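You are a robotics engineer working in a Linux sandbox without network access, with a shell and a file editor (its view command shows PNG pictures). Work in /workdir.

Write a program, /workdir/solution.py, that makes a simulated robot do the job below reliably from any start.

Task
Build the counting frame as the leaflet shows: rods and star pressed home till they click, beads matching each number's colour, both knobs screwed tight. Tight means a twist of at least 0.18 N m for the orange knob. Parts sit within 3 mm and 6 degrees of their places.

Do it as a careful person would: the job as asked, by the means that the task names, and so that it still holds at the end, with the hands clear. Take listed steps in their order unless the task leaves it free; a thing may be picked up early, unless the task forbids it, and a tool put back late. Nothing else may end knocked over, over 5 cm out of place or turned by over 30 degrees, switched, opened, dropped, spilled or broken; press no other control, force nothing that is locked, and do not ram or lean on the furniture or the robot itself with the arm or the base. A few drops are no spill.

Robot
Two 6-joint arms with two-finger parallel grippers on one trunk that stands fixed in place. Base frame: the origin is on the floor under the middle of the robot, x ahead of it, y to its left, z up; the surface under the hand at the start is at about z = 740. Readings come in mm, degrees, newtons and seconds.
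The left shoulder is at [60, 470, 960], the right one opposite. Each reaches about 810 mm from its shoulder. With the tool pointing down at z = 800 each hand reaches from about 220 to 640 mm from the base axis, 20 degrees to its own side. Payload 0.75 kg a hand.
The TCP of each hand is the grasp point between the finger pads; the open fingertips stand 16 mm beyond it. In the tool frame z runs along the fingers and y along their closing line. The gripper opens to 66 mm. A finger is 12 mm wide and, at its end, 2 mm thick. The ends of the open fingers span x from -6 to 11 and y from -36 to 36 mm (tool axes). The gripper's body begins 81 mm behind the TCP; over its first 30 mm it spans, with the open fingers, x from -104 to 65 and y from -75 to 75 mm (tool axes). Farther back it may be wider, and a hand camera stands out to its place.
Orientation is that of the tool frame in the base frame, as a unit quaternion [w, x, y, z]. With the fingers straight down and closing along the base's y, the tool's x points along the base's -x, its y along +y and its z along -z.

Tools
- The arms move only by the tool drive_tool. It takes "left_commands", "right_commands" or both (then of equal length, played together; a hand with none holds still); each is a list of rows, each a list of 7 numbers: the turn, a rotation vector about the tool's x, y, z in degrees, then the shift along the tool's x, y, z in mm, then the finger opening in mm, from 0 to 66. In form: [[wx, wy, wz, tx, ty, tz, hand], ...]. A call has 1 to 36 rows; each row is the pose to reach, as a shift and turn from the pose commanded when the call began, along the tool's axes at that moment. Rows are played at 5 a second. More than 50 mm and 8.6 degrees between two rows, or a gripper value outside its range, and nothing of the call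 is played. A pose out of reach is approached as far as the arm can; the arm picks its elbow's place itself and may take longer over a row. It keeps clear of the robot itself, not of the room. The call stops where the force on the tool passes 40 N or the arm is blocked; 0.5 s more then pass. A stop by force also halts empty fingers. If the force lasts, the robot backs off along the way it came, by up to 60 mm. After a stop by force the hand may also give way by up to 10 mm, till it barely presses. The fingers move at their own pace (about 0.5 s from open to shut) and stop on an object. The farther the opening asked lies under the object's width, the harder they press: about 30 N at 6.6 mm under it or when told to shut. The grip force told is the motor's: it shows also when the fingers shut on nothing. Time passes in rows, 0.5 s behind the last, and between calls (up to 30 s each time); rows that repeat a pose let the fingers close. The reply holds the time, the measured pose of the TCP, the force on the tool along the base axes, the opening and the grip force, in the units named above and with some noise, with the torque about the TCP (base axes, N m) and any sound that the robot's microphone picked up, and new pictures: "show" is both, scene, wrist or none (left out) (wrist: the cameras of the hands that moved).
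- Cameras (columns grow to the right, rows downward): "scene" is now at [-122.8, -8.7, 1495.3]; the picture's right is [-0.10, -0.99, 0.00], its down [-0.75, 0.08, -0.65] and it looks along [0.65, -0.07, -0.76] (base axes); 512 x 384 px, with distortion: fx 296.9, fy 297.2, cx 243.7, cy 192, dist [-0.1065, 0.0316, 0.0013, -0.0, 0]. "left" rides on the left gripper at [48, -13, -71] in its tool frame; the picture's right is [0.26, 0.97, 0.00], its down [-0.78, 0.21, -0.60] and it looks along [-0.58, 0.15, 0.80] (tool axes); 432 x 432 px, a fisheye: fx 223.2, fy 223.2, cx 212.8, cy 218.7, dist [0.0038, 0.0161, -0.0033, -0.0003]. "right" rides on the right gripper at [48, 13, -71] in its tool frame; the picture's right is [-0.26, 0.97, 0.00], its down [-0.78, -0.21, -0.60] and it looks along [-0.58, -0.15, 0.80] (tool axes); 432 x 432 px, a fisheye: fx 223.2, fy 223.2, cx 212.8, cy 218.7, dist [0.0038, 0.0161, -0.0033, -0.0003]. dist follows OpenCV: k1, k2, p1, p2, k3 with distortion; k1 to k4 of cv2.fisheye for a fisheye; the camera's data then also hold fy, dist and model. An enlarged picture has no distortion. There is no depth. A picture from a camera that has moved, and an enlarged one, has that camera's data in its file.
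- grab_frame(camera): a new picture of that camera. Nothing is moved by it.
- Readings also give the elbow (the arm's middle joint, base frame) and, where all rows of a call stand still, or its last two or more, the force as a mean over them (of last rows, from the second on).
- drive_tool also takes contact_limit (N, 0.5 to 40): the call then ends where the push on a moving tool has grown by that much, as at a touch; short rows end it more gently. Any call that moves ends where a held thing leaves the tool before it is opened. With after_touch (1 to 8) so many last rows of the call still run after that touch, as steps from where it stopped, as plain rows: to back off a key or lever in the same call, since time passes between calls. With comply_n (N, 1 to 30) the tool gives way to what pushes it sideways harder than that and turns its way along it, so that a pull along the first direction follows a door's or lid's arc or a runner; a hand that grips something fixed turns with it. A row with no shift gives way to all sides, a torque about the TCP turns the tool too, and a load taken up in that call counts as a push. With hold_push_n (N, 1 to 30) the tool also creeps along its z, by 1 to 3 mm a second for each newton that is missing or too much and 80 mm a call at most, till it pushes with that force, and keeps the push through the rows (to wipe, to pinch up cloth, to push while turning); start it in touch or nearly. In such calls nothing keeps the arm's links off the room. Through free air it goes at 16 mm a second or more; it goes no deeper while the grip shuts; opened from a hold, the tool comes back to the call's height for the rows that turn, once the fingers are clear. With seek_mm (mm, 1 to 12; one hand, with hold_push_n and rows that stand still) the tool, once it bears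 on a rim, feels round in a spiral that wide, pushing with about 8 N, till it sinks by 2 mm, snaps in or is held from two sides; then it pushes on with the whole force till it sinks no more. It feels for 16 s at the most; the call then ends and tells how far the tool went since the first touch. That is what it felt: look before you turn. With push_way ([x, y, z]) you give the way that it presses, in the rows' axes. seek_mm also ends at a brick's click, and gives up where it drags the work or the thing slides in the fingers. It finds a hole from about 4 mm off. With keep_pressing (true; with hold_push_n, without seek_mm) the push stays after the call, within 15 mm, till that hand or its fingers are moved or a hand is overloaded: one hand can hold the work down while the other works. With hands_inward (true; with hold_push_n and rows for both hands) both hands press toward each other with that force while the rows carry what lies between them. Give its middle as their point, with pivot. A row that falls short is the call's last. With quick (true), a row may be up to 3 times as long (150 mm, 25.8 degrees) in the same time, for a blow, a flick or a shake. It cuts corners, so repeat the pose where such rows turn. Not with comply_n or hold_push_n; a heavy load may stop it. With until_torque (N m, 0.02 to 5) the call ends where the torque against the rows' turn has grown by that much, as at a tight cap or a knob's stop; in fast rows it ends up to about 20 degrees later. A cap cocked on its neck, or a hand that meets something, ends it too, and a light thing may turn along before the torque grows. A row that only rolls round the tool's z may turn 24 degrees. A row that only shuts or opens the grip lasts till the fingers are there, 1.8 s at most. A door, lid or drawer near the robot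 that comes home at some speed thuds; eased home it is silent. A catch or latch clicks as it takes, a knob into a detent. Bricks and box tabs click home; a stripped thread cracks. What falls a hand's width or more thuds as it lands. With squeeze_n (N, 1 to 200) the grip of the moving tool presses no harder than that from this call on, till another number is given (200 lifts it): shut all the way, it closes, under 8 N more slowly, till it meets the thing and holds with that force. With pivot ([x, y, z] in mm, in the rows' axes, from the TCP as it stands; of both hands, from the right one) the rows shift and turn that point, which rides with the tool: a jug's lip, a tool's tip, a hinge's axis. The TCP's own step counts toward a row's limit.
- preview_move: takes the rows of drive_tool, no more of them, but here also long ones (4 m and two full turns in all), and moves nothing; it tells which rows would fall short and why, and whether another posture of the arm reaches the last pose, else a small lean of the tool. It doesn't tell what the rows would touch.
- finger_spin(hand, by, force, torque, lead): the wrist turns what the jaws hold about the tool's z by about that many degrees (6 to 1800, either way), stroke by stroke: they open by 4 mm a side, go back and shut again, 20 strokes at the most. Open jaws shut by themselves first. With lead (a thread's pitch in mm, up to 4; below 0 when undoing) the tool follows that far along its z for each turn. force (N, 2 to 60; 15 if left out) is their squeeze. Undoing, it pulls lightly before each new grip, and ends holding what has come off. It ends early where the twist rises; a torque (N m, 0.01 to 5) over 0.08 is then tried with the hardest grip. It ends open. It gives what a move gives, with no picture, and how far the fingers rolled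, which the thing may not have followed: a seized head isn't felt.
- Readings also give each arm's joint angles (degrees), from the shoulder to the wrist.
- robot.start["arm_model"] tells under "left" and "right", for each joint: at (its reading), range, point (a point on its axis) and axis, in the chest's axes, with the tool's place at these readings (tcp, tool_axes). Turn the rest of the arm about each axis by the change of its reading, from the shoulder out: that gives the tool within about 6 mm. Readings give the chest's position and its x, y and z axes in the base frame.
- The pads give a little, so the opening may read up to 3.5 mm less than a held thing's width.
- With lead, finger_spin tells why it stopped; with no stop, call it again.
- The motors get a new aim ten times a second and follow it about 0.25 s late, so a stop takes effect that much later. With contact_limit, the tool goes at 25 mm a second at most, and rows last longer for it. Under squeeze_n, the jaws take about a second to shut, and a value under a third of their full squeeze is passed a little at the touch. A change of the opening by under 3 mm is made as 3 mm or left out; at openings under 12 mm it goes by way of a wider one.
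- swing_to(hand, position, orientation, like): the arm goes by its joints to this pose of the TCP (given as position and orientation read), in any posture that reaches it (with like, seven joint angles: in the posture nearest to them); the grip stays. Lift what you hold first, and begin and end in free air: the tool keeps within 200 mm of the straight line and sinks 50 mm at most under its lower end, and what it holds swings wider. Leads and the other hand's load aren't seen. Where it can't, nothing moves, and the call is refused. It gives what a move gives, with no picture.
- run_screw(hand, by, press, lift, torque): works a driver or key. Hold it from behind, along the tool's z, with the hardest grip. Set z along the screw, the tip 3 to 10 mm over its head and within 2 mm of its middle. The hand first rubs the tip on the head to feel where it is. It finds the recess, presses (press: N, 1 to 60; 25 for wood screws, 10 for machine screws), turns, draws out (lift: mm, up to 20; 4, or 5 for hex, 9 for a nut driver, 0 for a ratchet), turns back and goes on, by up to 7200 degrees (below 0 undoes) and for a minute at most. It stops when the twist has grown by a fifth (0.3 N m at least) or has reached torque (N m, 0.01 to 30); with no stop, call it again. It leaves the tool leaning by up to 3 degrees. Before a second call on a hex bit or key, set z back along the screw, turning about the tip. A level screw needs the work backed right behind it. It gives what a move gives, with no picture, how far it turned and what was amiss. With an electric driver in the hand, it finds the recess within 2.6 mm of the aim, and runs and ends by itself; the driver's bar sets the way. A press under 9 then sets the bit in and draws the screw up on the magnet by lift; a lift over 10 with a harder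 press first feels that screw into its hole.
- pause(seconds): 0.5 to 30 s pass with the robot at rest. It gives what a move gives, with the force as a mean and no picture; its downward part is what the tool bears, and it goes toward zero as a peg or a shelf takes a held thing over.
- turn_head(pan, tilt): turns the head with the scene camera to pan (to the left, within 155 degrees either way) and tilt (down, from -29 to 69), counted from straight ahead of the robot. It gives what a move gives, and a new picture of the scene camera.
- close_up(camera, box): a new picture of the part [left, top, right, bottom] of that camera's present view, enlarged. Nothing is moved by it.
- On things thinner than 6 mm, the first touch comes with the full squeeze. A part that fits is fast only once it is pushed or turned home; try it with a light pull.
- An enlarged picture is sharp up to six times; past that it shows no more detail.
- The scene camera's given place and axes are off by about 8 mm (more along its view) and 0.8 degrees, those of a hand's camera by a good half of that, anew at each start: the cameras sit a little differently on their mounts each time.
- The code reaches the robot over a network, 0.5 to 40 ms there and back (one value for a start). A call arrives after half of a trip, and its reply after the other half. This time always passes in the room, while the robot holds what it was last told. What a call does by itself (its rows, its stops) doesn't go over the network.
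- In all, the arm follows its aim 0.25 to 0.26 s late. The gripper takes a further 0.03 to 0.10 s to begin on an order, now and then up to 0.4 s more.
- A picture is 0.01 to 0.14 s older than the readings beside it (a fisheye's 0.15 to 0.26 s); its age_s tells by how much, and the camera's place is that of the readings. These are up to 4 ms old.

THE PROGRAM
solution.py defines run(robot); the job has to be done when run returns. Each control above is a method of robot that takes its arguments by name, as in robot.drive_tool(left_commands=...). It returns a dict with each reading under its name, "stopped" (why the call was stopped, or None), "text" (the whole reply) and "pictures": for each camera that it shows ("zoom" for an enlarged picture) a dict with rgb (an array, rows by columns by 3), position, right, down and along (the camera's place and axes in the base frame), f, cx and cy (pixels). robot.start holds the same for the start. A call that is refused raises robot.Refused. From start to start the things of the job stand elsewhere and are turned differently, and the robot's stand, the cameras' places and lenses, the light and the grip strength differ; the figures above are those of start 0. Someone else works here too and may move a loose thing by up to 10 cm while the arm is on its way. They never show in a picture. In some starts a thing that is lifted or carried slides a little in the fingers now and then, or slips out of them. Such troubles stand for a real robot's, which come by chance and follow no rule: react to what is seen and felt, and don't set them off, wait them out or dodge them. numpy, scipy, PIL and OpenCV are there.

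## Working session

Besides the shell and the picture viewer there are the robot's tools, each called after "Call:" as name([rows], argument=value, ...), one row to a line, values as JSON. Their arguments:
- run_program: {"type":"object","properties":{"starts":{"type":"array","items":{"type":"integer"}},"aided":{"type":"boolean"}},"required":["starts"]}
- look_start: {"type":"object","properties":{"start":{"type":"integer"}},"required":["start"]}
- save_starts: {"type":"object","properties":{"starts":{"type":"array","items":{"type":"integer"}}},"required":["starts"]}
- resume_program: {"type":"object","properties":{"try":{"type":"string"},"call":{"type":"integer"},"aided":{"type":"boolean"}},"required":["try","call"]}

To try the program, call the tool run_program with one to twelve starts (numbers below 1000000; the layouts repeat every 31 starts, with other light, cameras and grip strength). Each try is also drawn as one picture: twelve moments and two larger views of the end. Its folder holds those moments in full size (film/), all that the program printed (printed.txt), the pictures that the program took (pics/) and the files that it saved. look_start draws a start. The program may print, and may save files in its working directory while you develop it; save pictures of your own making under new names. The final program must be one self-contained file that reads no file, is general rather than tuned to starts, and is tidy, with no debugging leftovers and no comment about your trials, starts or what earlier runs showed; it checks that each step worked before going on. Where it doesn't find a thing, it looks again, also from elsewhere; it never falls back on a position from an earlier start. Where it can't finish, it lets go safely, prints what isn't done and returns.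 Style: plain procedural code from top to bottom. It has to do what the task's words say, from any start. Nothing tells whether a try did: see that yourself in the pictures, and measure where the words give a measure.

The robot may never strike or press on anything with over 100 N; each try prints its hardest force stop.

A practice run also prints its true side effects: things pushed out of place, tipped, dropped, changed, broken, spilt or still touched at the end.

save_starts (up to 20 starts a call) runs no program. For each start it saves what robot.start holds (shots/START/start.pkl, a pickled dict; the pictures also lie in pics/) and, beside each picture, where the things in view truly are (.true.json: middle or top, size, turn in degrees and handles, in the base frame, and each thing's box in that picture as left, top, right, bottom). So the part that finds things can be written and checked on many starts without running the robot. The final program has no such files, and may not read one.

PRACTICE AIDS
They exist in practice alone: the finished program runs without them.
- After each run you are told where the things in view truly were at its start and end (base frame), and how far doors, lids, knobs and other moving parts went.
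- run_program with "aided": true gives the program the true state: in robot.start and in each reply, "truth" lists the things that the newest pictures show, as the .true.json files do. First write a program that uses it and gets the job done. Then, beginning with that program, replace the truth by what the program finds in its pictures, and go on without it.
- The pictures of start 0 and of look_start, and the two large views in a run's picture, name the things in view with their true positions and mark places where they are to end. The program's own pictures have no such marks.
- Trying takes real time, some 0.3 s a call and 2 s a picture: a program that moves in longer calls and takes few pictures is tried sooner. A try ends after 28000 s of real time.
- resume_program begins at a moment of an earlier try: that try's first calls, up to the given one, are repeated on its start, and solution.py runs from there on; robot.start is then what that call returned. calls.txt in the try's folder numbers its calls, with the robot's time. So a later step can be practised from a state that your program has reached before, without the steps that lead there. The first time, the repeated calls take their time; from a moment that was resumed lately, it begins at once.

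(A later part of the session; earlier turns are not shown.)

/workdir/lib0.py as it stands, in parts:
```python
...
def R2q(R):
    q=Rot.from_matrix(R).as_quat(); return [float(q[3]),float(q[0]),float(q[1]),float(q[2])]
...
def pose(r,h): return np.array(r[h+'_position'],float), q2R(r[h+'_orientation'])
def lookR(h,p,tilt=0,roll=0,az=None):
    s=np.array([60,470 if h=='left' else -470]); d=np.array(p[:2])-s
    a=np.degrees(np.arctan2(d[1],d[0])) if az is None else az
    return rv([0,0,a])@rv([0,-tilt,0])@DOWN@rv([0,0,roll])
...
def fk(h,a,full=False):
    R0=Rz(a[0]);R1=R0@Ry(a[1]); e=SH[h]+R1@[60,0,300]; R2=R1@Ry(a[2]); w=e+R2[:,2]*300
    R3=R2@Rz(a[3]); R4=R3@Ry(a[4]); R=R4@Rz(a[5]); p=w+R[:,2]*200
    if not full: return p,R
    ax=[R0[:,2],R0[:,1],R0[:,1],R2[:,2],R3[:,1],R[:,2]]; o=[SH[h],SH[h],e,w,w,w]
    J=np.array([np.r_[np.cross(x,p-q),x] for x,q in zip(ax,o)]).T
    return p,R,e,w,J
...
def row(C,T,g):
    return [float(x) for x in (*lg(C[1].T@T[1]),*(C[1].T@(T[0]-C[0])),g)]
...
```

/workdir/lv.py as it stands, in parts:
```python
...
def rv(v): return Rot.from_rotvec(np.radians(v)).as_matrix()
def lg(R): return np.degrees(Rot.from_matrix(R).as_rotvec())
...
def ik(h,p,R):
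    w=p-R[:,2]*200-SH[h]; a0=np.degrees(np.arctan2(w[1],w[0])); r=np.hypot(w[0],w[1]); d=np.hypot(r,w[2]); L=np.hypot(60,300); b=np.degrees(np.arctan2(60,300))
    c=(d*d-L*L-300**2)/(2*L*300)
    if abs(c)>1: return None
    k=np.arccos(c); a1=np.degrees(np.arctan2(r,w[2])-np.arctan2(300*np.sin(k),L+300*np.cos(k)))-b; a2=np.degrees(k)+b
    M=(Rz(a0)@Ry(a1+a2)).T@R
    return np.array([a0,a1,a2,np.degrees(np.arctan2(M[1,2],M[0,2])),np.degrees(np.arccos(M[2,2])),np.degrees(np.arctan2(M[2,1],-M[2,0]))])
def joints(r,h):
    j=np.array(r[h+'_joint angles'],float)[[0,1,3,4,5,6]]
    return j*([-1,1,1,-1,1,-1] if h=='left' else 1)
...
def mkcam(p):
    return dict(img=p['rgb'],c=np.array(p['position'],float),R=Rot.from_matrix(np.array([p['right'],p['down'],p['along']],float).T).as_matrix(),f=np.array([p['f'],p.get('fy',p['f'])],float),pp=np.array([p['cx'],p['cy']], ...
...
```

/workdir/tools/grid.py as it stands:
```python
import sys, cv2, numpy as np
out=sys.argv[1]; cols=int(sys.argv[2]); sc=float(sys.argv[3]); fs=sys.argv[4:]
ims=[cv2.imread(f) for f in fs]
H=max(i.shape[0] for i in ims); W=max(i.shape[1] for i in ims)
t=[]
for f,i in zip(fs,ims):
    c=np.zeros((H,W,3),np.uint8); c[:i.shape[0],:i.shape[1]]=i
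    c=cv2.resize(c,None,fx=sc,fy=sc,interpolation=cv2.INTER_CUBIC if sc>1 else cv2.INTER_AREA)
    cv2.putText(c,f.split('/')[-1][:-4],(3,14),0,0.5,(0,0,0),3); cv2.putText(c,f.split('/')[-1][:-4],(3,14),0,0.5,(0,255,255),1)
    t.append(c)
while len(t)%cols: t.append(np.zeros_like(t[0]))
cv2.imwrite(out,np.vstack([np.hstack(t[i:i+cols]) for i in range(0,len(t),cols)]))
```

View /workdir/view/a.png

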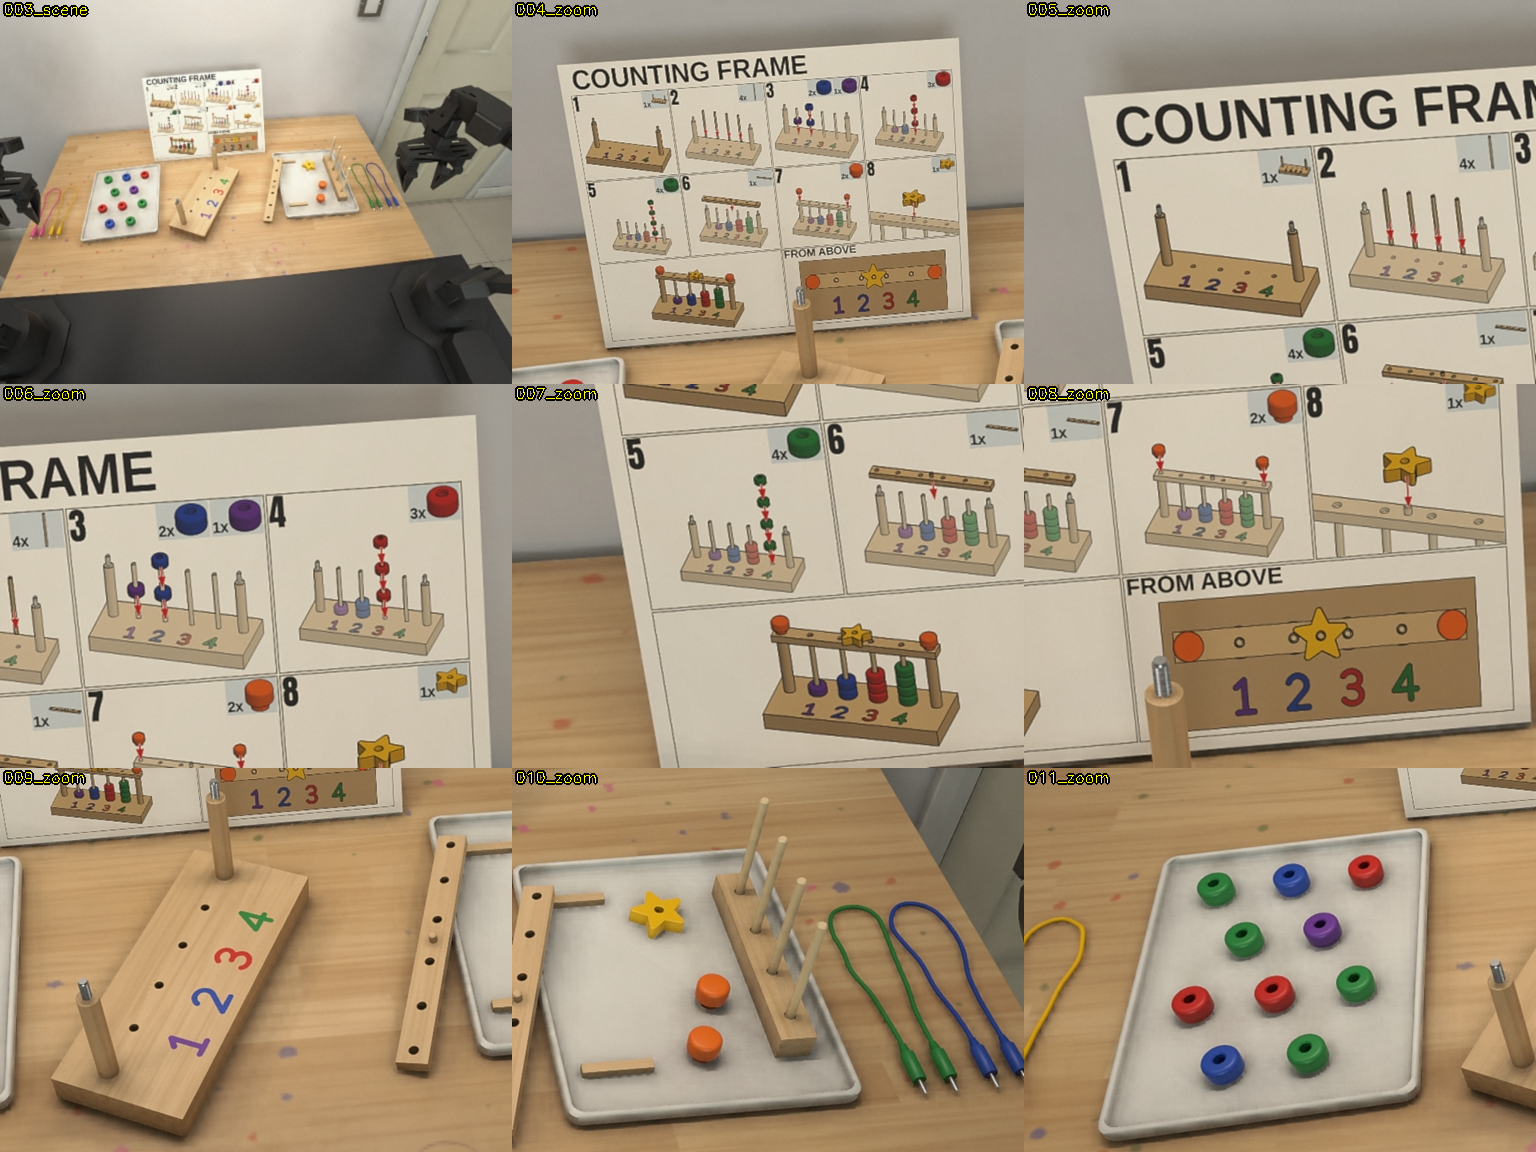

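```bash
cd /workdir; cat runs/003_start0/pics/009_zoom.json; echo; cat runs/003_start0/pics/000_left.json; echo; python3 - <<'E'
import pickle,numpy as np
from lib0 import *
for s in (0,1,2,5,9,31):
    r=pickle.load(open(f'shots/{s}/start.pkl','rb'))
    if s==0: print(r.keys()); print(r['arm_model']['left']); print(r['left_position'],r['left_orientation'],r['left_joint angles'])
    p,R=pose(r,'right'); c=r['pictures']['right']
    print(s,r['chest position'],r['chest axes'][0],r['head pan, tilt'],R.T@(np.array(c['position'])-p),R.T@c['along'],c['f'],r['pictures']['scene']['position'],r['pictures']['scene']['f'],np.array(r['left_position']),np.array(r['right_position']))
E
python3 tools/grid.py view/a.png 6 0.5 shots/{0,1,2,3,4,5,6,7,8,9,10,11,12,13,14,15,16,17,18,19,31,32,33,34}/pics/000_scene.png; cat tools/cal3.py; cat tools/cal4.py
```

```text
{"position": [-122.8, -8.6, 1495.3], "right": [-0.1018, -0.9948, 0.0], "down": [-0.7528, 0.077, -0.6537], "along": [0.6503, -0.0666, -0.7567], "f": 1074.4, "cx": 324.9, "cy": 190.4, "age_s": 0.095}
{"position": [271.8, 139.1, 1112.9], "right": [-0.2539, 0.9673, 0.0082], "down": [0.7795, 0.1996, 0.5938], "along": [0.5728, 0.1572, -0.8045], "f": 223.2, "cx": 212.8, "cy": 218.7, "fy": 223.2, "dist": [0.0038, 0.0161, -0.0033, -0.0003], "model": "fisheye", "age_s": 0.229}
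dict_keys(['stopped', 'text', 'clock', 'left_position', 'left_orientation', 'left_ft_force', 'left_moment', 'left_opening', 'left_grasp_force', 'left_joint angles', 'left_elbow', 'right_position', 'right_orientation', 'right_ft_force', 'right_moment', 'right_opening', 'right_grasp_force', 'right_joint angles', 'right_elbow', 'chest position', 'chest axes', 'head pan, tilt', 'pictures', 'arm_model'])
{'at': [50.7, 10.46, 0.01, 80.14, 0.03, 89.95, 50.63], 'range': [[-175.0, 175.0], [-104.0, 70.0], [0.0, 0.0], [2.0, 178.0], [-175.0, 175.0], [-105.0, 126.0], [-175.0, 175.0]], 'point': [[60.0, 470.0, -48.0], [60.0, 470.0, 0.0], [60.0, 470.0, 0.0], [131.6, 382.5, 284.2], [258.3, 227.8, 282.1], [321.6, 150.4, 281.1], [320.9, 151.2, 176.3]], 'axis': [[0.0, 0.0, -1.0], [0.7738, 0.6334, 0.0], [0.0, 0.0, 0.0], [0.7738, 0.6334, 0.0], [-0.6334, 0.7738, 0.0105], [0.7738, 0.6334, -0.0006], [0.0066, -0.0071, 1.0]], 'slides': [False, False, False, False, False, False, False], 'tcp': [320.4, 151.8, 81.3], 'tool_axes': [[-1.0, 0.0004, 0.0058], [0.0004, 1.0, 0.0071], [-0.0058, 0.0071, -1.0]]}
[320.4, 151.8, 1041.3] [-0.003, 0.0, 1.0, 0.003] [50.7, 10.5, 0.0, 80.1, 0.0, 90.0, 50.6]
0 [-0.1, -0.0, 960.0] [1.0, 0.0004, 0.0] [-5.8, 49.2] [ 47.84  11.97 -72.03] [-0.58 -0.15  0.8 ] 223.2 [-122.8   -8.7 1495.3] 296.9 [ 320.4  151.8 1041.3] [ 275.2  -92.1 1065. ]
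1 [0.0, -0.1, 959.9] [1.0, 0.0, 0.0] [0.4, 47.7] [ 46.78  11.45 -70.66] [-0.58 -0.15  0.8 ] 223.2 [-120.9    0.5 1497.5] 294.1 [ 313.5  165.4 1064.3] [ 262.9 -122.2 1087.1]
2 [0.0, -0.1, 960.2] [1.0, 0.0, 0.0] [-5.8, 48.6] [ 48.68  12.64 -71.77] [-0.58 -0.15  0.8 ] 223.2 [-122.2   -8.5 1496.2] 304.6 [376.9 180.4 998.6] [ 342.2  -92.1 1038.6]
5 [-0.1, -0.1, 960.1] [1.0, 0.0, 0.0] [-3.9, 48.8] [ 48.7   12.88 -71.34] [-0.58 -0.15  0.8 ] 223.2 [-122.2   -5.8 1495.9] 239.5 [ 316.3  160.1 1075.6] [ 270.8 -104.2 1071.7]
9 [0.0, 0.0, 960.0] [1.0, 0.0, 0.0] [-6.6, 42.0] [ 48.63  12.48 -71.74] [-0.58 -0.15  0.8 ] 223.2 [-116.2  -10.6 1506.4] 271.1 [ 325.   140.4 1038.2] [ 329.3 -130.7 1012.3]
31 [-0.0, -0.1, 960.0] [1.0, 0.0, 0.0] [-10.4, 40.5] [ 48.17  12.39 -71.34] [-0.58 -0.15  0.8 ] 223.2 [-115.9  -16.8 1508.9] 231.2 [ 317.3  157.8 1041. ] [ 338.  -106.3 1017.6]
from cal1 import *
O=pickle.load(open('cal.pkl','rb'))
def grav(h,a):
    p,R,e,w,J=fk(h,a,True); S=SH[h]; ms=[((S+e)/2,0.8,1),((e+w)/2,0.7,2),(w+R[:,2]*70,0.7,5)]; o=[S,S,e,w,w,w]
    return np.array([sum(m*9.81*np.dot(J[3:,j],np.cross(c-o[j],[0,0,-1]))/1000 for c,m,l in ms if l>=j) for j in range(6)])
def pred(h,a,cam,x,lev):
    p,R=fk(h,a); mc=R.T@(cam['c']-p); mR=R.T@cam['R']
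    d=x[:6].copy()
    if lev>=1: d+=x[12:18]*grav(h,a)
    if lev>=2: d+=x[18:24]*np.radians(a-[0,0,80,0,80,0])
    p,R=fk(h,a+d); return p+R@(mc+x[6:9]),R@rv(x[9:12])@mR
for lev in (0,1,2):
    def f(X,raw=False):
        out=[]
        for h,a,cam,tc,sd in O:
            x=X[:24] if h=='left' else X[24:48]; c,R=pred(h,a,cam,x,lev); Q=rv([0,0,X[51]])
            tcR=Q@tc['R']; tcc=Q@(tc['c']-B0)+B0+X[48:51]
            dist=tcR.T@(B0+X[48:51]-tcc)
            out.append(np.r_[c+R@dist-(B0+X[48:51]),lg(R@tcR.T)])
        out=np.array(out)
        if raw: return out
        pr=np.r_[[3]*6,[3]*3,[.5]*3,[1]*6,[1]*6]
        return np.r_[(out/[.5,.5,.7,.15,.15,.1]).ravel(),X[:24]/pr,X[24:48]/pr,X[48:52]/[.3,.3,1,.3]]
    s=least_squares(f,np.zeros(52),loss='soft_l1'); e=f(s.x,True); L=np.array([o[0]=='left' for o in O])
    print('lev',lev,'rms',e[L].std(0),e[~L].std(0),'base',s.x[48:])
    for x in (s.x[:24],s.x[24:48]): print('  off',x[:6],'mount',x[6:12],'\n  sag',x[12:18],'gain',x[18:])
    if lev==0: pickle.dump(s.x,open('x0.pkl','wb'))
from cal1 import *
O=pickle.load(open('cal.pkl','rb'))
def grav(h,a):
    p,R,e,w,J=fk(h,a,True); S=SH[h]; ms=[((S+e)/2,0.8,1),((e+w)/2,0.7,2),(w+R[:,2]*70,0.7,5)]; o=[S,S,e,w,w,w]
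    return np.array([sum(m*9.81*np.dot(J[3:,j],np.cross(c-o[j],[0,0,-1]))/1000 for c,m,l in ms if l>=j) for j in range(6)])
G=[grav(o[0],o[1]) for o in O]; DIR=[np.sign(O[i][1]-O[i-1][1]) for i in range(len(O))]
FE={'sag':lambda i,a:G[i],'gain':lambda i,a:np.radians(a),'dir':lambda i,a:DIR[i],'sgn':lambda i,a:np.tanh(G[i]/0.05),'sin':lambda i,a:np.sin(np.radians(a)),'cos':lambda i,a:np.cos(np.radians(a)),'sin2':lambda i,a:np.sin(2*np.radians(a)),'cos2':lambda i,a:np.cos(2*np.radians(a))}
def fk2(h,a,g):
    R0=rv([g[3],g[4],0])@Rz(a[0]);R1=R0@Ry(a[1]); e=SH[h]+g[:3]+R1@[60,0,300+g[5]]; R2=R1@Ry(a[2]); w=e+R2[:,2]*(300+g[6])
    R=R2@Rz(a[3])@Ry(a[4])@Rz(a[5]); return w+R[:,2]*200,R
for fe,geo in (([],0),([],1),(['sag'],0),(['dir'],0),(['sgn'],0),(['gain'],0),(['sin','cos'],0),(['sag','dir','sgn'],0),(['sag','dir','sgn'],1),(['sag','dir','sgn','sin','cos'],0)):
    n=19+6*len(fe); F=[np.array([FE[k](i,o[1]) for k in fe]).reshape(-1,6) for i,o in enumerate(O)]; L=np.array([o[0]=='left' for o in O])
    for m in (L,~L):
        mu=np.mean([F[i] for i in np.nonzero(m)[0]],0)
        for i in np.nonzero(m)[0]: F[i]=F[i]-mu
    pre=[]
    for h,a,cam,tc,sd in O: p,R=fk(h,a); pre.append((R.T@(cam['c']-p),R.T@cam['R']))
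    def f(X,raw=False):
        out=[];Rs=[]; Q=Rz(X[-1])
        MR=[rv(X[9:12]),rv(X[n+9:n+12])]
        for i,(h,a,cam,tc,sd) in enumerate(O):
            x=X[:n] if h=='left' else X[n:2*n]; p,R=fk2(h,a+x[:6]+(x[19:].reshape(-1,6)*F[i]).sum(0),x[12:19]) if geo else fk(h,a+x[:6]+(x[19:].reshape(-1,6)*F[i]).sum(0))
            c=p+R@(pre[i][0]+x[6:9]); R=R@MR[h!='left']@pre[i][1]
            out.append(c+R@tc['R'].T@(B0-tc['c'])-B0-X[-4:-1]); Rs.append(R@tc['R'].T@Q.T)
        out=np.c_[out,lg(np.array(Rs))]
        if raw: return out
        pr=np.r_[[3]*6,[4]*3,[.5]*3,3,3,3,.5,.5,2,2,[1]*(n-19)]
        return np.r_[(out/[.2,.2,.3,.15,.15,.07]).ravel(),X[:n]/pr,X[n:2*n]/pr,X[-4:]/[.3,.3,1,.3]]
    s=least_squares(f,np.zeros(2*n+4),max_nfev=6); e=f(s.x,True)
    print(fe,geo,'rms',e[L].std(0),e[~L].std(0),'base',s.x[-4:])
    if len(fe)>=3 or geo:
        for x in (s.x[:n],s.x[n:2*n]): print('  off',x[:6],'mount',x[6:12],'geo',x[12:19] if geo else '','\n   ',*[f'{k} {v}' for k,v in zip(fe,x[19:].reshape(-1,6))])
```

View /workdir/view/a.png

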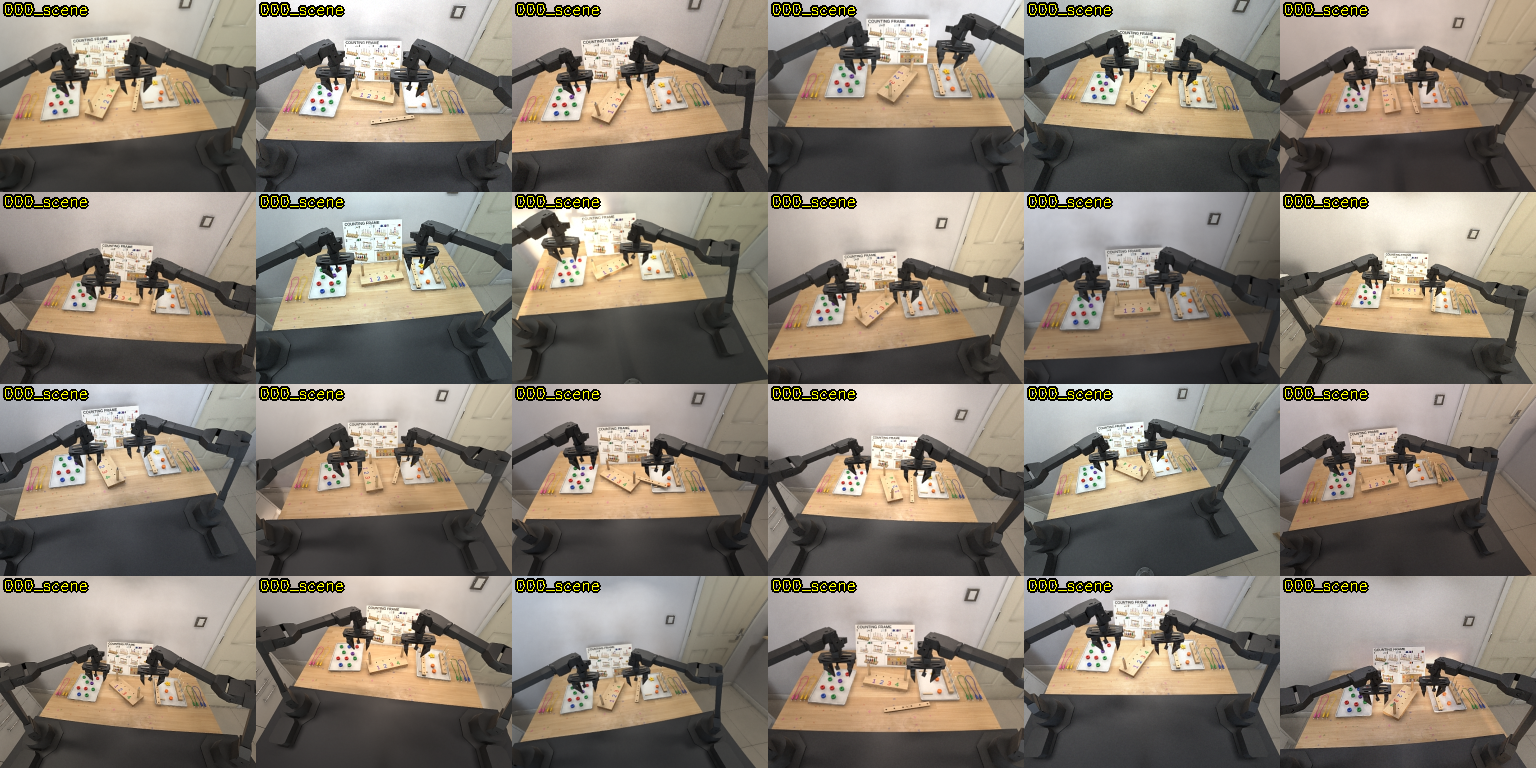

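```bash
cd /workdir; python3 - <<'E'
import pickle,numpy as np
from lv import *
O=pickle.load(open('cal.pkl','rb'))
D=pickle.load(open('runs/008_start0/d1.pkl','rb'))
print(type(D),len(D),type(D[0]),[type(x) for x in D[0]])
for h in('left','right'):
    M=[];W=[];Q=[]
    for d in D:
        if d[0]!=h: continue
        r=[x for x in d if isinstance(x,dict) and h+'_position' in x][0]
        c=[x for x in d if isinstance(x,dict) and 'along' in x]
        c=c[0] if c else r['pictures'][h]
        p,R=pose(r,h); M.append(np.r_[R.T@(np.array(c['position'])-p),lg(R.T@np.array([c['right'],c['down'],c['along']]).T)]); Q.append(ik(h,p,R)-joints(r,h)); W.append((R,np.array(c['position'])-p))
    M=np.array(M); print(h,M.mean(0),M.std(0),np.mean(Q,0),np.std(Q,0))
    A=np.vstack([np.c_[R,np.eye(3)] for R,_ in W]); b=np.hstack([w for _,w in W]); x=np.linalg.lstsq(A,b,rcond=None)[0]; print(x,(A@x-b).std())
E
```

```text
<class 'list'> 90 <class 'tuple'> [<class 'str'>, <class 'dict'>, <class 'dict'>, <class 'dict'>]
left [ 48.51 -12.88 -71.51 -31.14 -24.03  72.54] [0.37 0.48 0.24 0.06 0.05 0.05] [-0.01 -0.11  0.09  0.    0.01 -0.06] [0.03 0.07 0.11 0.07 0.08 0.06]
[ 48.06 -12.77 -70.93  -0.64   0.48   0.51] 0.1666162727141299Traceback (most recent call last):
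  File "<stdin>", line 13, in <module>
TypeError: unsupported operand type(s) for -: 'NoneType' and 'float'
```

```bash
mkdir -p /workdir/src /workdir/exp; cd /workdir; cat > exp/e1.py <<'E'
def run(robot):
    import time
    D=[];E=[]; rng=np.random.default_rng(0)
    h='left'
    P=np.array([330,0,900.]); R0=lookR(h,P,25); a=ik(h,P,R0)
    r=robot.swing_to(hand=h,position=list(map(float,P)),orientation=R2q(R0)); C=[(P,R0)]
    bias=np.array([0,1.5,.33,0,.05,0]); band=np.array([.15,1.2,.42,.2,.28,.15])
    def go(seq):
        r=robot.drive_tool(left_commands=[row(C[0],fk(h,x),66) for x in seq]); C[0]=fk(h,seq[-1]); return ik(h,*pose(r,h)),r['clock']
    q,t=go([a-bias]*3)
    t0=time.time(); c0=t
    for f in (0.5,-0.5,0.9,-0.9,1.2,-1.2,0.0):
        b=q-bias+f*band; S=[(t,q)]
        for n in (1,1,1,1,3,3,8,8,8,22,22):
            q,t=go([b]*n); S.append((t,q))
        print('f',f)
        for tt,qq in S[1:]: print('  %.1f'%(tt-S[0][0]),np.round(qq-S[0][1],3))
    print('real',time.time()-t0,'sim',t-c0)
    back=np.array([.5,-1.5,-1,.6,.6,.6])
    for pat in range(4):
        for k in range(14):
            g=a+rng.uniform(-.4,.4,6); s=-np.sign(back); e=g-bias+s*band; b=g+back-bias-s*band; m=g+back-bias+s*band
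            seq=[[b,b,b,e,e,e],[b,b,b,(m+e)/2,e,e,e],[b,b,b,m*.8+e*.2,m*.6+e*.4,m*.4+e*.6,m*.2+e*.8,e,e,e],[b,b,b,e,e,e,g-bias]][pat]
            q,t=go(seq); E.append((pat,g,q))
        X=np.array([x[2]-x[1] for x in E if x[0]==pat][1:]); Y=np.array([fk(h,x[2])[0]-fk(h,x[1])[0] for x in E if x[0]==pat][1:])
        print('pat',pat,X.mean(0),X.std(0),Y.mean(0),Y.std(0))
E
(cat lib0.py; echo "np.set_printoptions(precision=3)"; cat exp/e1.py) > solution.py
```

```text
(no output)
```

Call:
run_program(starts=[0])

```text
start 0: the program crashed; ended at 156 s after 82 calls; force stops 0; side effects: none; picture: runs/012_start0/film.png
truly, at the start (base frame, mm): counting frame base middle [506.0, 61.0, 813.0], turned -25.0 degrees; purple bead middle [570.0, 311.0, 754.0], turned -87.0 degrees; blue bead middle [434.0, 369.0, 754.0], turned -87.0 degrees; blue bead middle [634.0, 348.0, 754.0], turned -87.0 degrees; red bead middle [502.0, 340.0, 754.0], turned -87.0 degrees; red bead middle [638.0, 282.0, 754.0], turned -87.0 degrees; red bead middle [498.0, 406.0, 754.0], turned -87.0 degrees; green bead middle [438.0, 304.0, 754.0], turned -87.0 degrees; green bead middle [630.0, 414.0, 754.0], turned -87.0 degrees; green bead middle [506.0, 275.0, 754.0], turned -87.0 degrees; green bead middle [566.0, 377.0, 754.0], turned -87.0 degrees; top rail middle [524.0, -163.0, 761.0], turned -17.0 degrees; bead rod middle [476.0, -383.0, 812.0], turned -90.0 degrees; bead rod middle [526.0, -383.0, 812.0], turned -90.0 degrees; bead rod middle [576.0, -383.0, 812.0], turned -90.0 degrees; bead rod middle [626.0, -384.0, 812.0], turned -90.0 degrees
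truly, at the end (base frame, mm): counting frame base middle [506.0, 61.0, 813.0], turned -25.0 degrees; purple bead middle [570.0, 311.0, 754.0], turned -87.0 degrees; blue bead middle [434.0, 369.0, 754.0], turned -87.0 degrees; blue bead middle [634.0, 348.0, 754.0], turned -87.0 degrees; red bead middle [502.0, 340.0, 754.0], turned -87.0 degrees; red bead middle [638.0, 282.0, 754.0], turned -87.0 degrees; red bead middle [498.0, 406.0, 754.0], turned -87.0 degrees; green bead middle [438.0, 304.0, 754.0], turned -87.0 degrees; green bead middle [506.0, 275.0, 754.0], turned -87.0 degrees; top rail middle [524.0, -163.0, 761.0], turned -17.0 degrees; bead rod middle [476.0, -383.0, 812.0], turned -90.0 degrees; bead rod middle [526.0, -383.0, 812.0], turned -90.0 degrees; bead rod middle [576.0, -383.0, 812.0], turned -90.0 degrees; bead rod middle [626.0, -384.0, 812.0], turned -90.0 degrees; orange knob middle [462.0, -308.0, 757.0], turned -90.0 degrees; orange knob middle [519.0, -331.0, 757.0], turned -177.0 degrees
244 -0.058]
  21.3 [-0.074 -0.587 -0.282 -0.141 -0.275 -0.031]
f 1.2
  0.7 [ 0.069  0.009  0.153 -0.089  0.244  0.385]
  1.5 [0.054 0.063 0.093 0.001 0.423 0.257]
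  2.2 [0.036 0.08  0.257 0.045 0.231 0.11 ]
  2.9 [0.042 0.088 0.306 0.042 0.173 0.118]
  4.0 [ 0.085  0.101  0.297 -0.07   0.267  0.229]
  5.2 [ 0.108  0.111  0.364 -0.084  0.189  0.261]
  7.3 [ 0.109  0.172  0.32  -0.023  0.325  0.225]
  9.4 [0.113 0.235 0.318 0.139 0.341 0.072]
  11.5 [0.114 0.289 0.266 0.2   0.493 0.036]
  16.4 [0.169 0.335 0.369 0.082 0.44  0.163]
  21.4 [ 0.206  0.396  0.364 -0.025  0.481  0.264]
f -1.2
  0.7 [-0.029 -0.324 -0.111 -0.106 -0.049 -0.167]
  1.4 [ 0.014 -0.4   -0.201 -0.425  0.006  0.067]
  2.1 [-0.023 -0.443 -0.182 -0.318 -0.067 -0.034]
  2.9 [-0.008 -0.442 -0.269 -0.327  0.018 -0.014]
  4.0 [-0.059 -0.423 -0.374 -0.211  0.008 -0.135]
  5.1 [-0.026 -0.52  -0.333 -0.293 -0.089 -0.052]
  7.2 [-0.03  -0.512 -0.548 -0.309  0.097  0.011]
  9.3 [-0.025 -0.649 -0.545 -0.374  0.078  0.056]
  11.5 [-0.105 -0.697 -0.51  -0.155 -0.104 -0.156]
  16.4 [-0.066 -0.77  -0.723 -0.325  0.128 -0.015]
  21.3 [-0.085 -0.932 -0.616 -0.277 -0.102 -0.106]
f 0.0
  0.7 [-0.006  0.008 -0.034  0.004  0.026 -0.009]
  1.5 [ 0.005  0.002 -0.065 -0.003  0.063  0.006]
  2.2 [-0.002  0.01  -0.099  0.001  0.089 -0.003]
  2.9 [-0.026 -0.041 -0.006  0.101 -0.05  -0.087]
  4.0 [-0.037 -0.08  -0.025  0.108  0.008 -0.102]
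  5.2 [ 0.041 -0.067 -0.099 -0.172  0.111  0.143]
  7.3 [ 0.034 -0.074 -0.15  -0.167  0.168  0.133]
  9.4 [ 0.024 -0.098 -0.152 -0.16   0.194  0.118]
  11.5 [ 0.024 -0.113 -0.169 -0.16   0.226  0.118]
  16.5 [ 0.022 -0.095 -0.26  -0.158  0.3    0.115]
  21.4 [-0.003 -0.161 -0.184 -0.059  0.192  0.032]
real 82.67605996131897 sim 149.6
Traceback (most recent call last):
  File "solution.py", line 77, in run
    q,t=go(seq); E.append((pat,g,q))
        ~~^^^^^
  File "solution.py", line 62, in go
    r=robot.drive_tool(left_commands=[row(C[0],fk(h,x),66) for x in seq]); C[0]=fk(h,seq[-1]); return ik(h,*pose(r,h)),r['clock']
Refused: row 1 steps farther than a row can; nothing moved
```

```bash
cd /workdir; cat > exp/e1.py <<'E'
def run(robot):
    D=[];E=[]; rng=np.random.default_rng(0)
    h='left'
    P=np.array([330,0,900.]); R0=lookR(h,P,25); a=ik(h,P,R0)
    r=robot.swing_to(hand=h,position=list(map(float,P)),orientation=R2q(R0)); C=[a]
    mp=np.array([48.06,-12.77,-70.93]); mR=rv([-31.14,-24.03,72.54])
    bias=np.array([0,1.5,.33,0,.05,0]); band=np.array([.15,1.2,.42,.2,.28,.15])
    def go(seq):
        while np.linalg.norm(fk(h,seq[0])[0]-fk(h,C[0])[0])>48: seq=[(seq[0]+C[0])/2]+seq
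        r=robot.drive_tool(left_commands=[row(fk(h,C[0]),fk(h,x),66) for x in seq],show='wrist'); C[0]=seq[-1]
        c=mkcam(r['pictures'][h]); R=c['R']@mR.T
        return ik(h,c['c']-R@mp,R),r['clock']
    q,t=go([a-bias]*3)
    for f in (0.6,-0.6,1.0,-1.0,1.3,-1.3):
        b=q-bias+f*band; S=[(t,q)]
        for n in (1,1,2,8,22):
            q,t=go([b]*n); S.append((t,q))
        print('f',f)
        for tt,qq in S[1:]: print('  %.1f'%(tt-S[0][0]),np.round(qq-S[0][1],3))
    back=np.array([.5,-1.5,-1,.6,.6,.6])
    for pat in range(4):
        for k in range(11):
            g=a+rng.uniform(-.4,.4,6); s=-np.sign(back); e=g-bias+s*band; b=g+back-bias-s*band; m=g+back-bias+s*band
            seq=[[b,b,g-bias,e,e,e],[b,b,m,(m+e)/2,e,e,e],[b,b,m,m*.8+e*.2,m*.6+e*.4,m*.4+e*.6,m*.2+e*.8,e,e,e],[b,b,m,e,e,g-bias]][pat]
            q,t=go(seq); E.append((pat,g,q))
        X=np.array([x[2]-x[1] for x in E if x[0]==pat][1:]); Y=np.array([fk(h,x[2])[0]-fk(h,x[1])[0] for x in E if x[0]==pat][1:])
        print('pat',pat,X.mean(0),X.std(0),Y.mean(0),Y.std(0))
E
(cat lv.py; echo "np.set_printoptions(precision=3)"; cat exp/e1.py) > solution.py
```

```text
(no output)
```

Call:
run_program(starts=[0])

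```text
start 0: the program ran to its end; ended at 151 s after 76 calls; force stops 0; side effects: none; picture: runs/013_start0/film.png
truly, at the start (base frame, mm): counting frame base middle [506.0, 61.0, 813.0], turned -25.0 degrees; purple bead middle [570.0, 311.0, 754.0], turned -87.0 degrees; blue bead middle [434.0, 369.0, 754.0], turned -87.0 degrees; blue bead middle [634.0, 348.0, 754.0], turned -87.0 degrees; red bead middle [502.0, 340.0, 754.0], turned -87.0 degrees; red bead middle [638.0, 282.0, 754.0], turned -87.0 degrees; red bead middle [498.0, 406.0, 754.0], turned -87.0 degrees; green bead middle [438.0, 304.0, 754.0], turned -87.0 degrees; green bead middle [630.0, 414.0, 754.0], turned -87.0 degrees; green bead middle [506.0, 275.0, 754.0], turned -87.0 degrees; green bead middle [566.0, 377.0, 754.0], turned -87.0 degrees; top rail middle [524.0, -163.0, 761.0], turned -17.0 degrees; bead rod middle [476.0, -383.0, 812.0], turned -90.0 degrees; bead rod middle [526.0, -383.0, 812.0], turned -90.0 degrees; bead rod middle [576.0, -383.0, 812.0], turned -90.0 degrees; bead rod middle [626.0, -384.0, 812.0], turned -90.0 degrees
truly, at the end (base frame, mm): counting frame base middle [506.0, 61.0, 813.0], turned -25.0 degrees; blue bead middle [434.0, 369.0, 754.0], turned -87.0 degrees; red bead middle [502.0, 340.0, 754.0], turned -87.0 degrees; red bead middle [498.0, 406.0, 754.0], turned -87.0 degrees; green bead middle [438.0, 304.0, 754.0], turned -87.0 degrees; green bead middle [506.0, 275.0, 754.0], turned -87.0 degrees; top rail middle [524.0, -163.0, 761.0], turned -17.0 degrees; bead rod middle [476.0, -383.0, 812.0], turned -90.0 degrees; bead rod middle [526.0, -383.0, 812.0], turned -90.0 degrees; bead rod middle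 [576.0, -383.0, 812.0], turned -90.0 degrees; bead rod middle [626.0, -384.0, 812.0], turned -90.0 degrees; orange knob middle [462.0, -308.0, 757.0], turned -90.0 degrees; orange knob middle [519.0, -331.0, 757.0], turned -177.0 degrees; star topper middle [624.0, -309.0, 752.0], turned -80.0 degrees; bead tray middle [535.0, 342.0, 747.0], turned -87.0 degrees; rod tray middle [552.0, -305.0, 754.0], turned -90.0 degrees
f 0.6
  0.8 [-0.03   0.032 -0.067  0.106  0.267 -0.004]
  1.5 [-0.036  0.029 -0.043  0.12   0.278 -0.023]
  2.4 [-0.023  0.021 -0.008  0.114  0.287 -0.014]
  4.6 [-0.016  0.027  0.062  0.128  0.282 -0.038]
  9.5 [ 0.008  0.053  0.12   0.122  0.315 -0.019]
f -0.6
  0.7 [ 0.003 -0.006 -0.007 -0.077  0.003  0.002]
  1.5 [-0.017 -0.026 -0.035 -0.082  0.008 -0.016]
  2.4 [-0.01  -0.092 -0.006 -0.092 -0.004 -0.002]
  4.5 [-0.035 -0.152 -0.091 -0.071  0.022 -0.042]
  9.5 [-0.047 -0.229 -0.206 -0.121  0.045  0.004]
f 1.0
  0.7 [0.015 0.001 0.085 0.158 0.191 0.051]
  1.4 [0.018 0.036 0.191 0.161 0.171 0.051]
  2.3 [0.031 0.045 0.215 0.155 0.197 0.059]
  4.5 [0.053 0.025 0.31  0.142 0.221 0.077]
  9.4 [0.093 0.065 0.466 0.134 0.229 0.085]
f -1.0
  0.8 [-0.014 -0.129 -0.026 -0.076 -0.053 -0.012]
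  1.6 [-0.108 -0.327 -0.044 -0.106 -0.035 -0.05 ]
  2.5 [-0.12  -0.346 -0.074 -0.109 -0.048 -0.052]
  4.6 [-0.13  -0.395 -0.134 -0.096 -0.058 -0.059]
  9.6 [-0.18  -0.544 -0.235 -0.08  -0.053 -0.077]
f 1.3
  0.7 [ 0.013  0.031  0.467  0.193 -0.013  0.018]
  1.4 [0.018 0.154 0.484 0.215 0.102 0.05 ]
  2.4 [0.031 0.162 0.512 0.208 0.121 0.06 ]
  4.5 [0.062 0.208 0.536 0.202 0.16  0.063]
  9.4 [0.087 0.299 0.568 0.198 0.232 0.069]
f -1.3
  0.8 [-0.044 -0.453 -0.16  -0.246 -0.04  -0.036]
  1.5 [-0.149 -0.634 -0.19  -0.124 -0.048 -0.152]
  2.4 [-0.142 -0.669 -0.213 -0.141 -0.058 -0.136]
  4.5 [-0.114 -0.74  -0.299 -0.138 -0.045 -0.113]
  9.5 [-0.157 -0.908 -0.322 -0.156 -0.128 -0.157]
pat 0 [-0.056 -0.246  0.304 -0.063 -0.051 -0.114] [0.097 0.132 0.238 0.2   0.179 0.318] [-1.184  0.702  0.505] [0.586 0.704 0.336]
pat 1 [-0.007 -0.241  0.291 -0.195 -0.049  0.029] [0.087 0.085 0.154 0.135 0.144 0.22 ] [-1.012  0.731  0.535] [0.449 0.677 0.501]
pat 2 [-0.017 -0.301  0.432 -0.103 -0.211  0.119] [0.042 0.084 0.181 0.106 0.163 0.228] [-0.997  0.947  0.46 ] [0.392 0.396 0.617]
pat 3 [ 0.017 -0.354  0.238 -0.075  0.014  0.018] [0.078 0.084 0.119 0.223 0.08  0.245] [-0.474  0.81   1.833] [0.415 0.553 0.537]
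```

```bash
cd /workdir; head -30 runs/013_start0/printed.txt
```

```text
f 0.6
  0.8 [-0.03   0.032 -0.067  0.106  0.267 -0.004]
  1.5 [-0.036  0.029 -0.043  0.12   0.278 -0.023]
  2.4 [-0.023  0.021 -0.008  0.114  0.287 -0.014]
  4.6 [-0.016  0.027  0.062  0.128  0.282 -0.038]
  9.5 [ 0.008  0.053  0.12   0.122  0.315 -0.019]
f -0.6
  0.7 [ 0.003 -0.006 -0.007 -0.077  0.003  0.002]
  1.5 [-0.017 -0.026 -0.035 -0.082  0.008 -0.016]
  2.4 [-0.01  -0.092 -0.006 -0.092 -0.004 -0.002]
  4.5 [-0.035 -0.152 -0.091 -0.071  0.022 -0.042]
  9.5 [-0.047 -0.229 -0.206 -0.121  0.045  0.004]
f 1.0
  0.7 [0.015 0.001 0.085 0.158 0.191 0.051]
  1.4 [0.018 0.036 0.191 0.161 0.171 0.051]
  2.3 [0.031 0.045 0.215 0.155 0.197 0.059]
  4.5 [0.053 0.025 0.31  0.142 0.221 0.077]
  9.4 [0.093 0.065 0.466 0.134 0.229 0.085]
f -1.0
  0.8 [-0.014 -0.129 -0.026 -0.076 -0.053 -0.012]
  1.6 [-0.108 -0.327 -0.044 -0.106 -0.035 -0.05 ]
  2.5 [-0.12  -0.346 -0.074 -0.109 -0.048 -0.052]
  4.6 [-0.13  -0.395 -0.134 -0.096 -0.058 -0.059]
  9.6 [-0.18  -0.544 -0.235 -0.08  -0.053 -0.077]
f 1.3
  0.7 [ 0.013  0.031  0.467  0.193 -0.013  0.018]
  1.4 [0.018 0.154 0.484 0.215 0.102 0.05 ]
  2.4 [0.031 0.162 0.512 0.208 0.121 0.06 ]
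  4.5 [0.062 0.208 0.536 0.202 0.16  0.063]
  9.4 [0.087 0.299 0.568 0.198 0.232 0.069]
```

```bash
cd /workdir; cat tools/cal1.py; cd tools 2>/dev/null; cd ..; PYTHONPATH=.:tools timeout 500 python3 tools/cal3.py
```

```text
import sys; sys.path[:0]=['/workdir','/workdir/tools']
from lv import *
def px(l,x0): l=np.array(l,float); return np.c_[(l[:,0]-x0)/4,74.4-l[:,1]/4+32]
S=[[px([(311,390),(341,366),(341,486)],340),px([(311,486),(370,486)],340)],
[px([(507,388),(513,377),(524,369),(540,366),(556,370),(568,381),(573,400),(570,413),(562,427),(503,486),(573,486)],540)],
[px([(711,379),(723,369),(740,366),(756,370),(767,380),(771,394),(767,409),(756,419),(742,423),(730,423)],740),px([(742,423),(758,427),(770,439),(774,456),(769,472),(757,482),(740,486),(721,482),(708,469)],740)],
[px([(959,486),(959,366),(900,450),(980,450)],940)]]
COLS=['purple','blue','red','green']; INK=np.array([[115,65,135],[55,80,155],[195,55,45],[55,130,60.]]); WOOD=np.array([210,165,115.])
def model(S,r=2.7,rh=4.2):
    out=[]
    for i,L in enumerate(S):
        P,N=outline(L,r); w=WOOD-INK[i]; out.append((*flat(P+[50*i-75,-32],N),np.tile(w/np.linalg.norm(w),(len(P),1)),np.full(len(P),i)))
        out.append((*circle([50*i-75,18,0],rh,16),np.tile([.7,.6,.4],(16,1)),np.full(16,4+i)))
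    return [np.concatenate(x) for x in zip(*out)]
B0=np.array([506,61,765.]);RB=Rz(-25)
def refine(cam,M,reaches=(4,2,1.5),ret=False):
    P,N,T,w,kind=M; P=P@RB.T+B0;N=N@RB.T;T=T@RB.T
    for reach in reaches:
        e,n,st,ci,co=search(cam,P,N,T,w,reach); g=(st>15)&(co.max(1)>90)
        if g.sum()<60: return None
        s=least_squares(lambda x:((project(moved(cam,x),P[g])-e[g])*n[g]).sum(1),np.zeros(6),loss='soft_l1',f_scale=0.3); cam=moved(cam,s.x)
    cov=np.linalg.inv(s.jac.T@s.jac)*np.mean(s.fun**2)
    return cam,g,e,np.sqrt(np.mean(s.fun**2)),np.sqrt(np.diag(cov))
def coarse(cam,M):
    P,N,T,w,kind=M; C=np.array([P[kind==i].mean(0) for i in range(4)])@RB.T+B0; h=hsv(cam['img']); uv=project(cam,C)
    B=[blobs(hue_mask(h,c),8)[0] for c in COLS]; best=(9e9,)
    for i in range(4):
        for b in B[i]:
            d=b-uv[i]
            if np.linalg.norm(d)>cam['f'][0]*0.2: continue
            ds=[np.linalg.norm(B[j]-uv[j]-d,axis=1) if len(B[j]) else np.array([999]) for j in range(4)]; lim=cam['f'][0]*0.025
            c=sum(min(x.min(),lim) for x in ds)
            if c<best[0]: best=(c,[(j,B[j][ds[j].argmin()]) for j in range(4) if ds[j].min()<lim])
    if len(best)<2 or len(best[1])<4: return None
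    k=[j for j,_ in best[1]]; o=np.array([b for _,b in best[1]])
    s=least_squares(lambda x:np.r_[(project(moved(cam,x),C[k])-o).ravel()/(cam['f'][0]*0.003),x/[8,8,8,3,3,3]],np.zeros(6))
    return moved(cam,s.x)
if __name__=='__main__':
    D=pickle.load(open('runs/008_start0/d1.pkl','rb')); M=model(S); Z=[]
    for h,r,p,z in D:
        if z is None: continue
        cam=mkcam(z); c=coarse(cam,M)
        o=c and refine(c,M,(8,5,3,2,1.5))
        if o: print(h,o[1].sum(),round(o[3],2),o[0]['c']-cam['c'],lg(o[0]['R']@cam['R'].T),o[4]); Z.append(o[0])
    for it in range(6):
        E=[];K=[]
        for i,c in enumerate(Z):
            o=refine(c,M,(2,1.5)); Z[i]=o[0]; E.append(((onplane(o[0],o[2][o[1]],B0[2])-B0)@RB)[:,:2]); K.append(M[4][o[1]])
        E=np.concatenate(E);K=np.concatenate(K)
        for i in range(4):
            pts=E[K==i]-[50*i-75,-32]; sp=np.cumsum([len(l) for l in S[i]])[:-1]; x0=np.concatenate(S[i]).ravel()
            s=least_squares(lambda x:np.r_[np.min([segdist(pts,l) for l in np.split(x[1:].reshape(-1,2),sp)],0)-x[0],(x[1:]-x0)*0.3],np.r_[2.7,x0],loss='soft_l1',f_scale=0.2)
            S[i]=np.split(s.x[1:].reshape(-1,2),sp)
            hp=E[K==4+i]; t=least_squares(lambda x:np.linalg.norm(hp-x[:2],axis=1)-x[2],[50*i-75,18,4.2],loss='soft_l1',f_scale=0.2)
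            if it==5: print(i,s.x[0].round(2),np.std(s.fun).round(3),[l.round(1).tolist() for l in S[i]],t.x)
        M=model(S)
    pickle.dump((S,Z),open('strokes.pkl','wb'))Traceback (most recent call last):
  File "/workdir/tools/cal3.py", line 1, in <module>
    from cal1 import *
  File "/workdir/tools/cal1.py", line 2, in <module>
    from lv import *
  File "/workdir/lv.py", line 53, in <module>
    import cv2, json
ModuleNotFoundError: No module named 'cv2'
```

```bash
cd /workdir; echo $PYTHONPATH; timeout 500 python3 tools/cal3.py
```

```text
lev 0 rms [0.5  0.45 0.67 0.2  0.18 0.17] [0.77 0.87 0.97 0.2  0.15 0.11] base [-3.07  0.    3.51 -0.55]
  off [ 0.32  0.27 -0.06 -1.38  0.14  4.15] mount [ 2.    2.23  0.48 -0.39 -0.12  0.03] 
  sag [ 0.  0.  0.  0. -0. -0.] gain [ 0.  0.  0.  0. -0. -0.]
  off [-0.4   0.12  0.05 -0.09  1.68 -1.22] mount [-6.85 -3.25  6.81 -0.17 -0.09  0.02] 
  sag [-0.  0. -0. -0. -0. -0.] gain [-0.  0. -0. -0. -0.  0.]
lev 1 rms [0.49 0.46 0.53 0.2  0.18 0.17] [0.67 0.71 0.69 0.16 0.14 0.12] base [-1.79  1.05  1.59 -0.5 ]
  off [ 0.47  0.16  0.05 -1.37  0.    4.24] mount [ 2.01  2.59  1.49 -0.37 -0.12  0.03] 
  sag [ 0.    0.02 -0.01  0.14  0.13  0.  ] gain [ 0.  0. -0.  0. -0. -0.]
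  off [-0.44  0.72  1.05 -0.08  1.71 -1.3 ] mount [-6.99 -3.54  9.07 -0.2  -0.1   0.01] 
  sag [ 0.   -0.05 -0.46  0.77  1.38  0.  ] gain [-0. -0.  0. -0.  0.  0.]
lev 2 rms [0.54 0.39 0.46 0.21 0.18 0.06] [0.59 0.66 0.66 0.16 0.16 0.08] base [-0.34  0.11  0.4  -0.53]
  off [ 0.38  0.41 -1.14 -1.39 -0.04  4.34] mount [ 2.07  2.71  0.58 -0.39 -0.09  0.02] 
  sag [ 0.    0.05  0.25 -0.57 -0.02 -0.  ] gain [-0.18  0.26  0.5   0.14  0.33  0.1 ]
  off [-0.65  0.84  0.82 -0.07  1.59 -1.42] mount [-7.14 -3.91 10.39 -0.22 -0.11  0.01] 
  sag [-0.   -0.12 -0.33  0.22  3.02 -0.  ] gain [ 0.07  0.46  0.27 -0.31  0.57 -0.05]
```

```bash
cd /workdir; python3 tools/grid.py view/a.png 4 0.9 runs/009_start0/pics/0{04,08,12}_zoom.png runs/009_start0/pics/0{15,20,24}_left.png shots/1/pics/000_right.png shots/8/pics/000_right.png; python3 - <<'E'
import json,glob
for s in list(range(20))+[31,32,33,34]:
    T={}
    for f in glob.glob(f'/workdir/shots/{s}/pics/*.true.json'):
        for t in json.load(open(f))['things']: T[t['name']]=t
    b=T['counting frame base']; r=T.get('top rail')
    print(s,'base',b['centre'][:2],b['yaw'],'rail',r and (r['centre'],r['yaw'],r['tilt']),[ (k,T[k]['centre'],T[k]['size'],T[k]['yaw']) for k in T if 'tray' in k or 'star' in k])
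E
```

```text
0 base [506.0, 61.0] -25.0 rail ([524.0, -163.0, 761.0], -17.0, 12) []
1 base [565.0, 29.0] -102.0 rail ([365.0, -94.0, 750.0], -81.0, 0) []
2 base [495.0, 56.0] -30.0 rail ([548.0, -223.0, 763.0], 2.0, 0) []
3 base [517.0, -68.0] 145.0 rail ([560.0, -330.0, 763.0], 0.0, 0) []
4 base [497.0, 54.0] -24.0 rail ([560.0, -230.0, 763.0], 0.0, 0) []
5 base [523.0, 56.0] -171.0 rail ([499.0, -130.0, 750.0], 7.0, 0) []
6 base [545.0, 72.0] -97.0 rail ([543.0, -192.0, 765.0], 165.0, 2) []
7 base [554.0, -99.0] -83.0 rail ([561.0, -339.0, 763.0], -3.0, 0) []
8 base [553.0, 83.0] -65.0 rail ([559.0, -411.0, 752.0], 179.0, 9) []
9 base [506.0, 12.0] -48.0 rail ([560.0, -230.0, 763.0], 0.0, 0) []
10 base [527.0, -12.0] -89.0 rail ([560.0, -280.0, 763.0], 0.0, 0) []
11 base [585.0, 20.0] 91.0 rail ([533.0, -225.0, 765.0], 168.0, 1) []
12 base [508.0, -14.0] -162.0 rail ([560.0, -330.0, 763.0], 0.0, 0) []
13 base [545.0, -2.0] -171.0 rail ([589.0, -213.0, 761.0], -21.0, 9) []
14 base [536.0, 103.0] -126.0 rail ([503.0, -116.0, 764.0], -117.0, 6) []
15 base [502.0, 24.0] 18.0 rail ([494.0, -151.0, 750.0], 178.0, 0) []
16 base [527.0, -33.0] 50.0 rail ([533.0, -212.0, 757.0], -179.0, 35) []
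17 base [503.0, 41.0] -84.0 rail ([511.0, -451.0, 761.0], -13.0, 9) []
18 base [513.0, 54.0] -132.0 rail ([535.0, -205.0, 765.0], -1.0, 0) []
19 base [495.0, 37.0] -66.0 rail ([555.0, -236.0, 763.0], -2.0, 0) []
31 base [506.0, 61.0] -25.0 rail ([524.0, -164.0, 761.0], -17.0, 12) []
32 base [565.0, 29.0] -102.0 rail ([365.0, -94.0, 750.0], -81.0, 0) []
33 base [495.0, 56.0] -30.0 rail ([548.0, -223.0, 763.0], 2.0, 0) []
34 base [517.0, -68.0] 145.0 rail ([560.0, -330.0, 763.0], 0.0, 0) []
```

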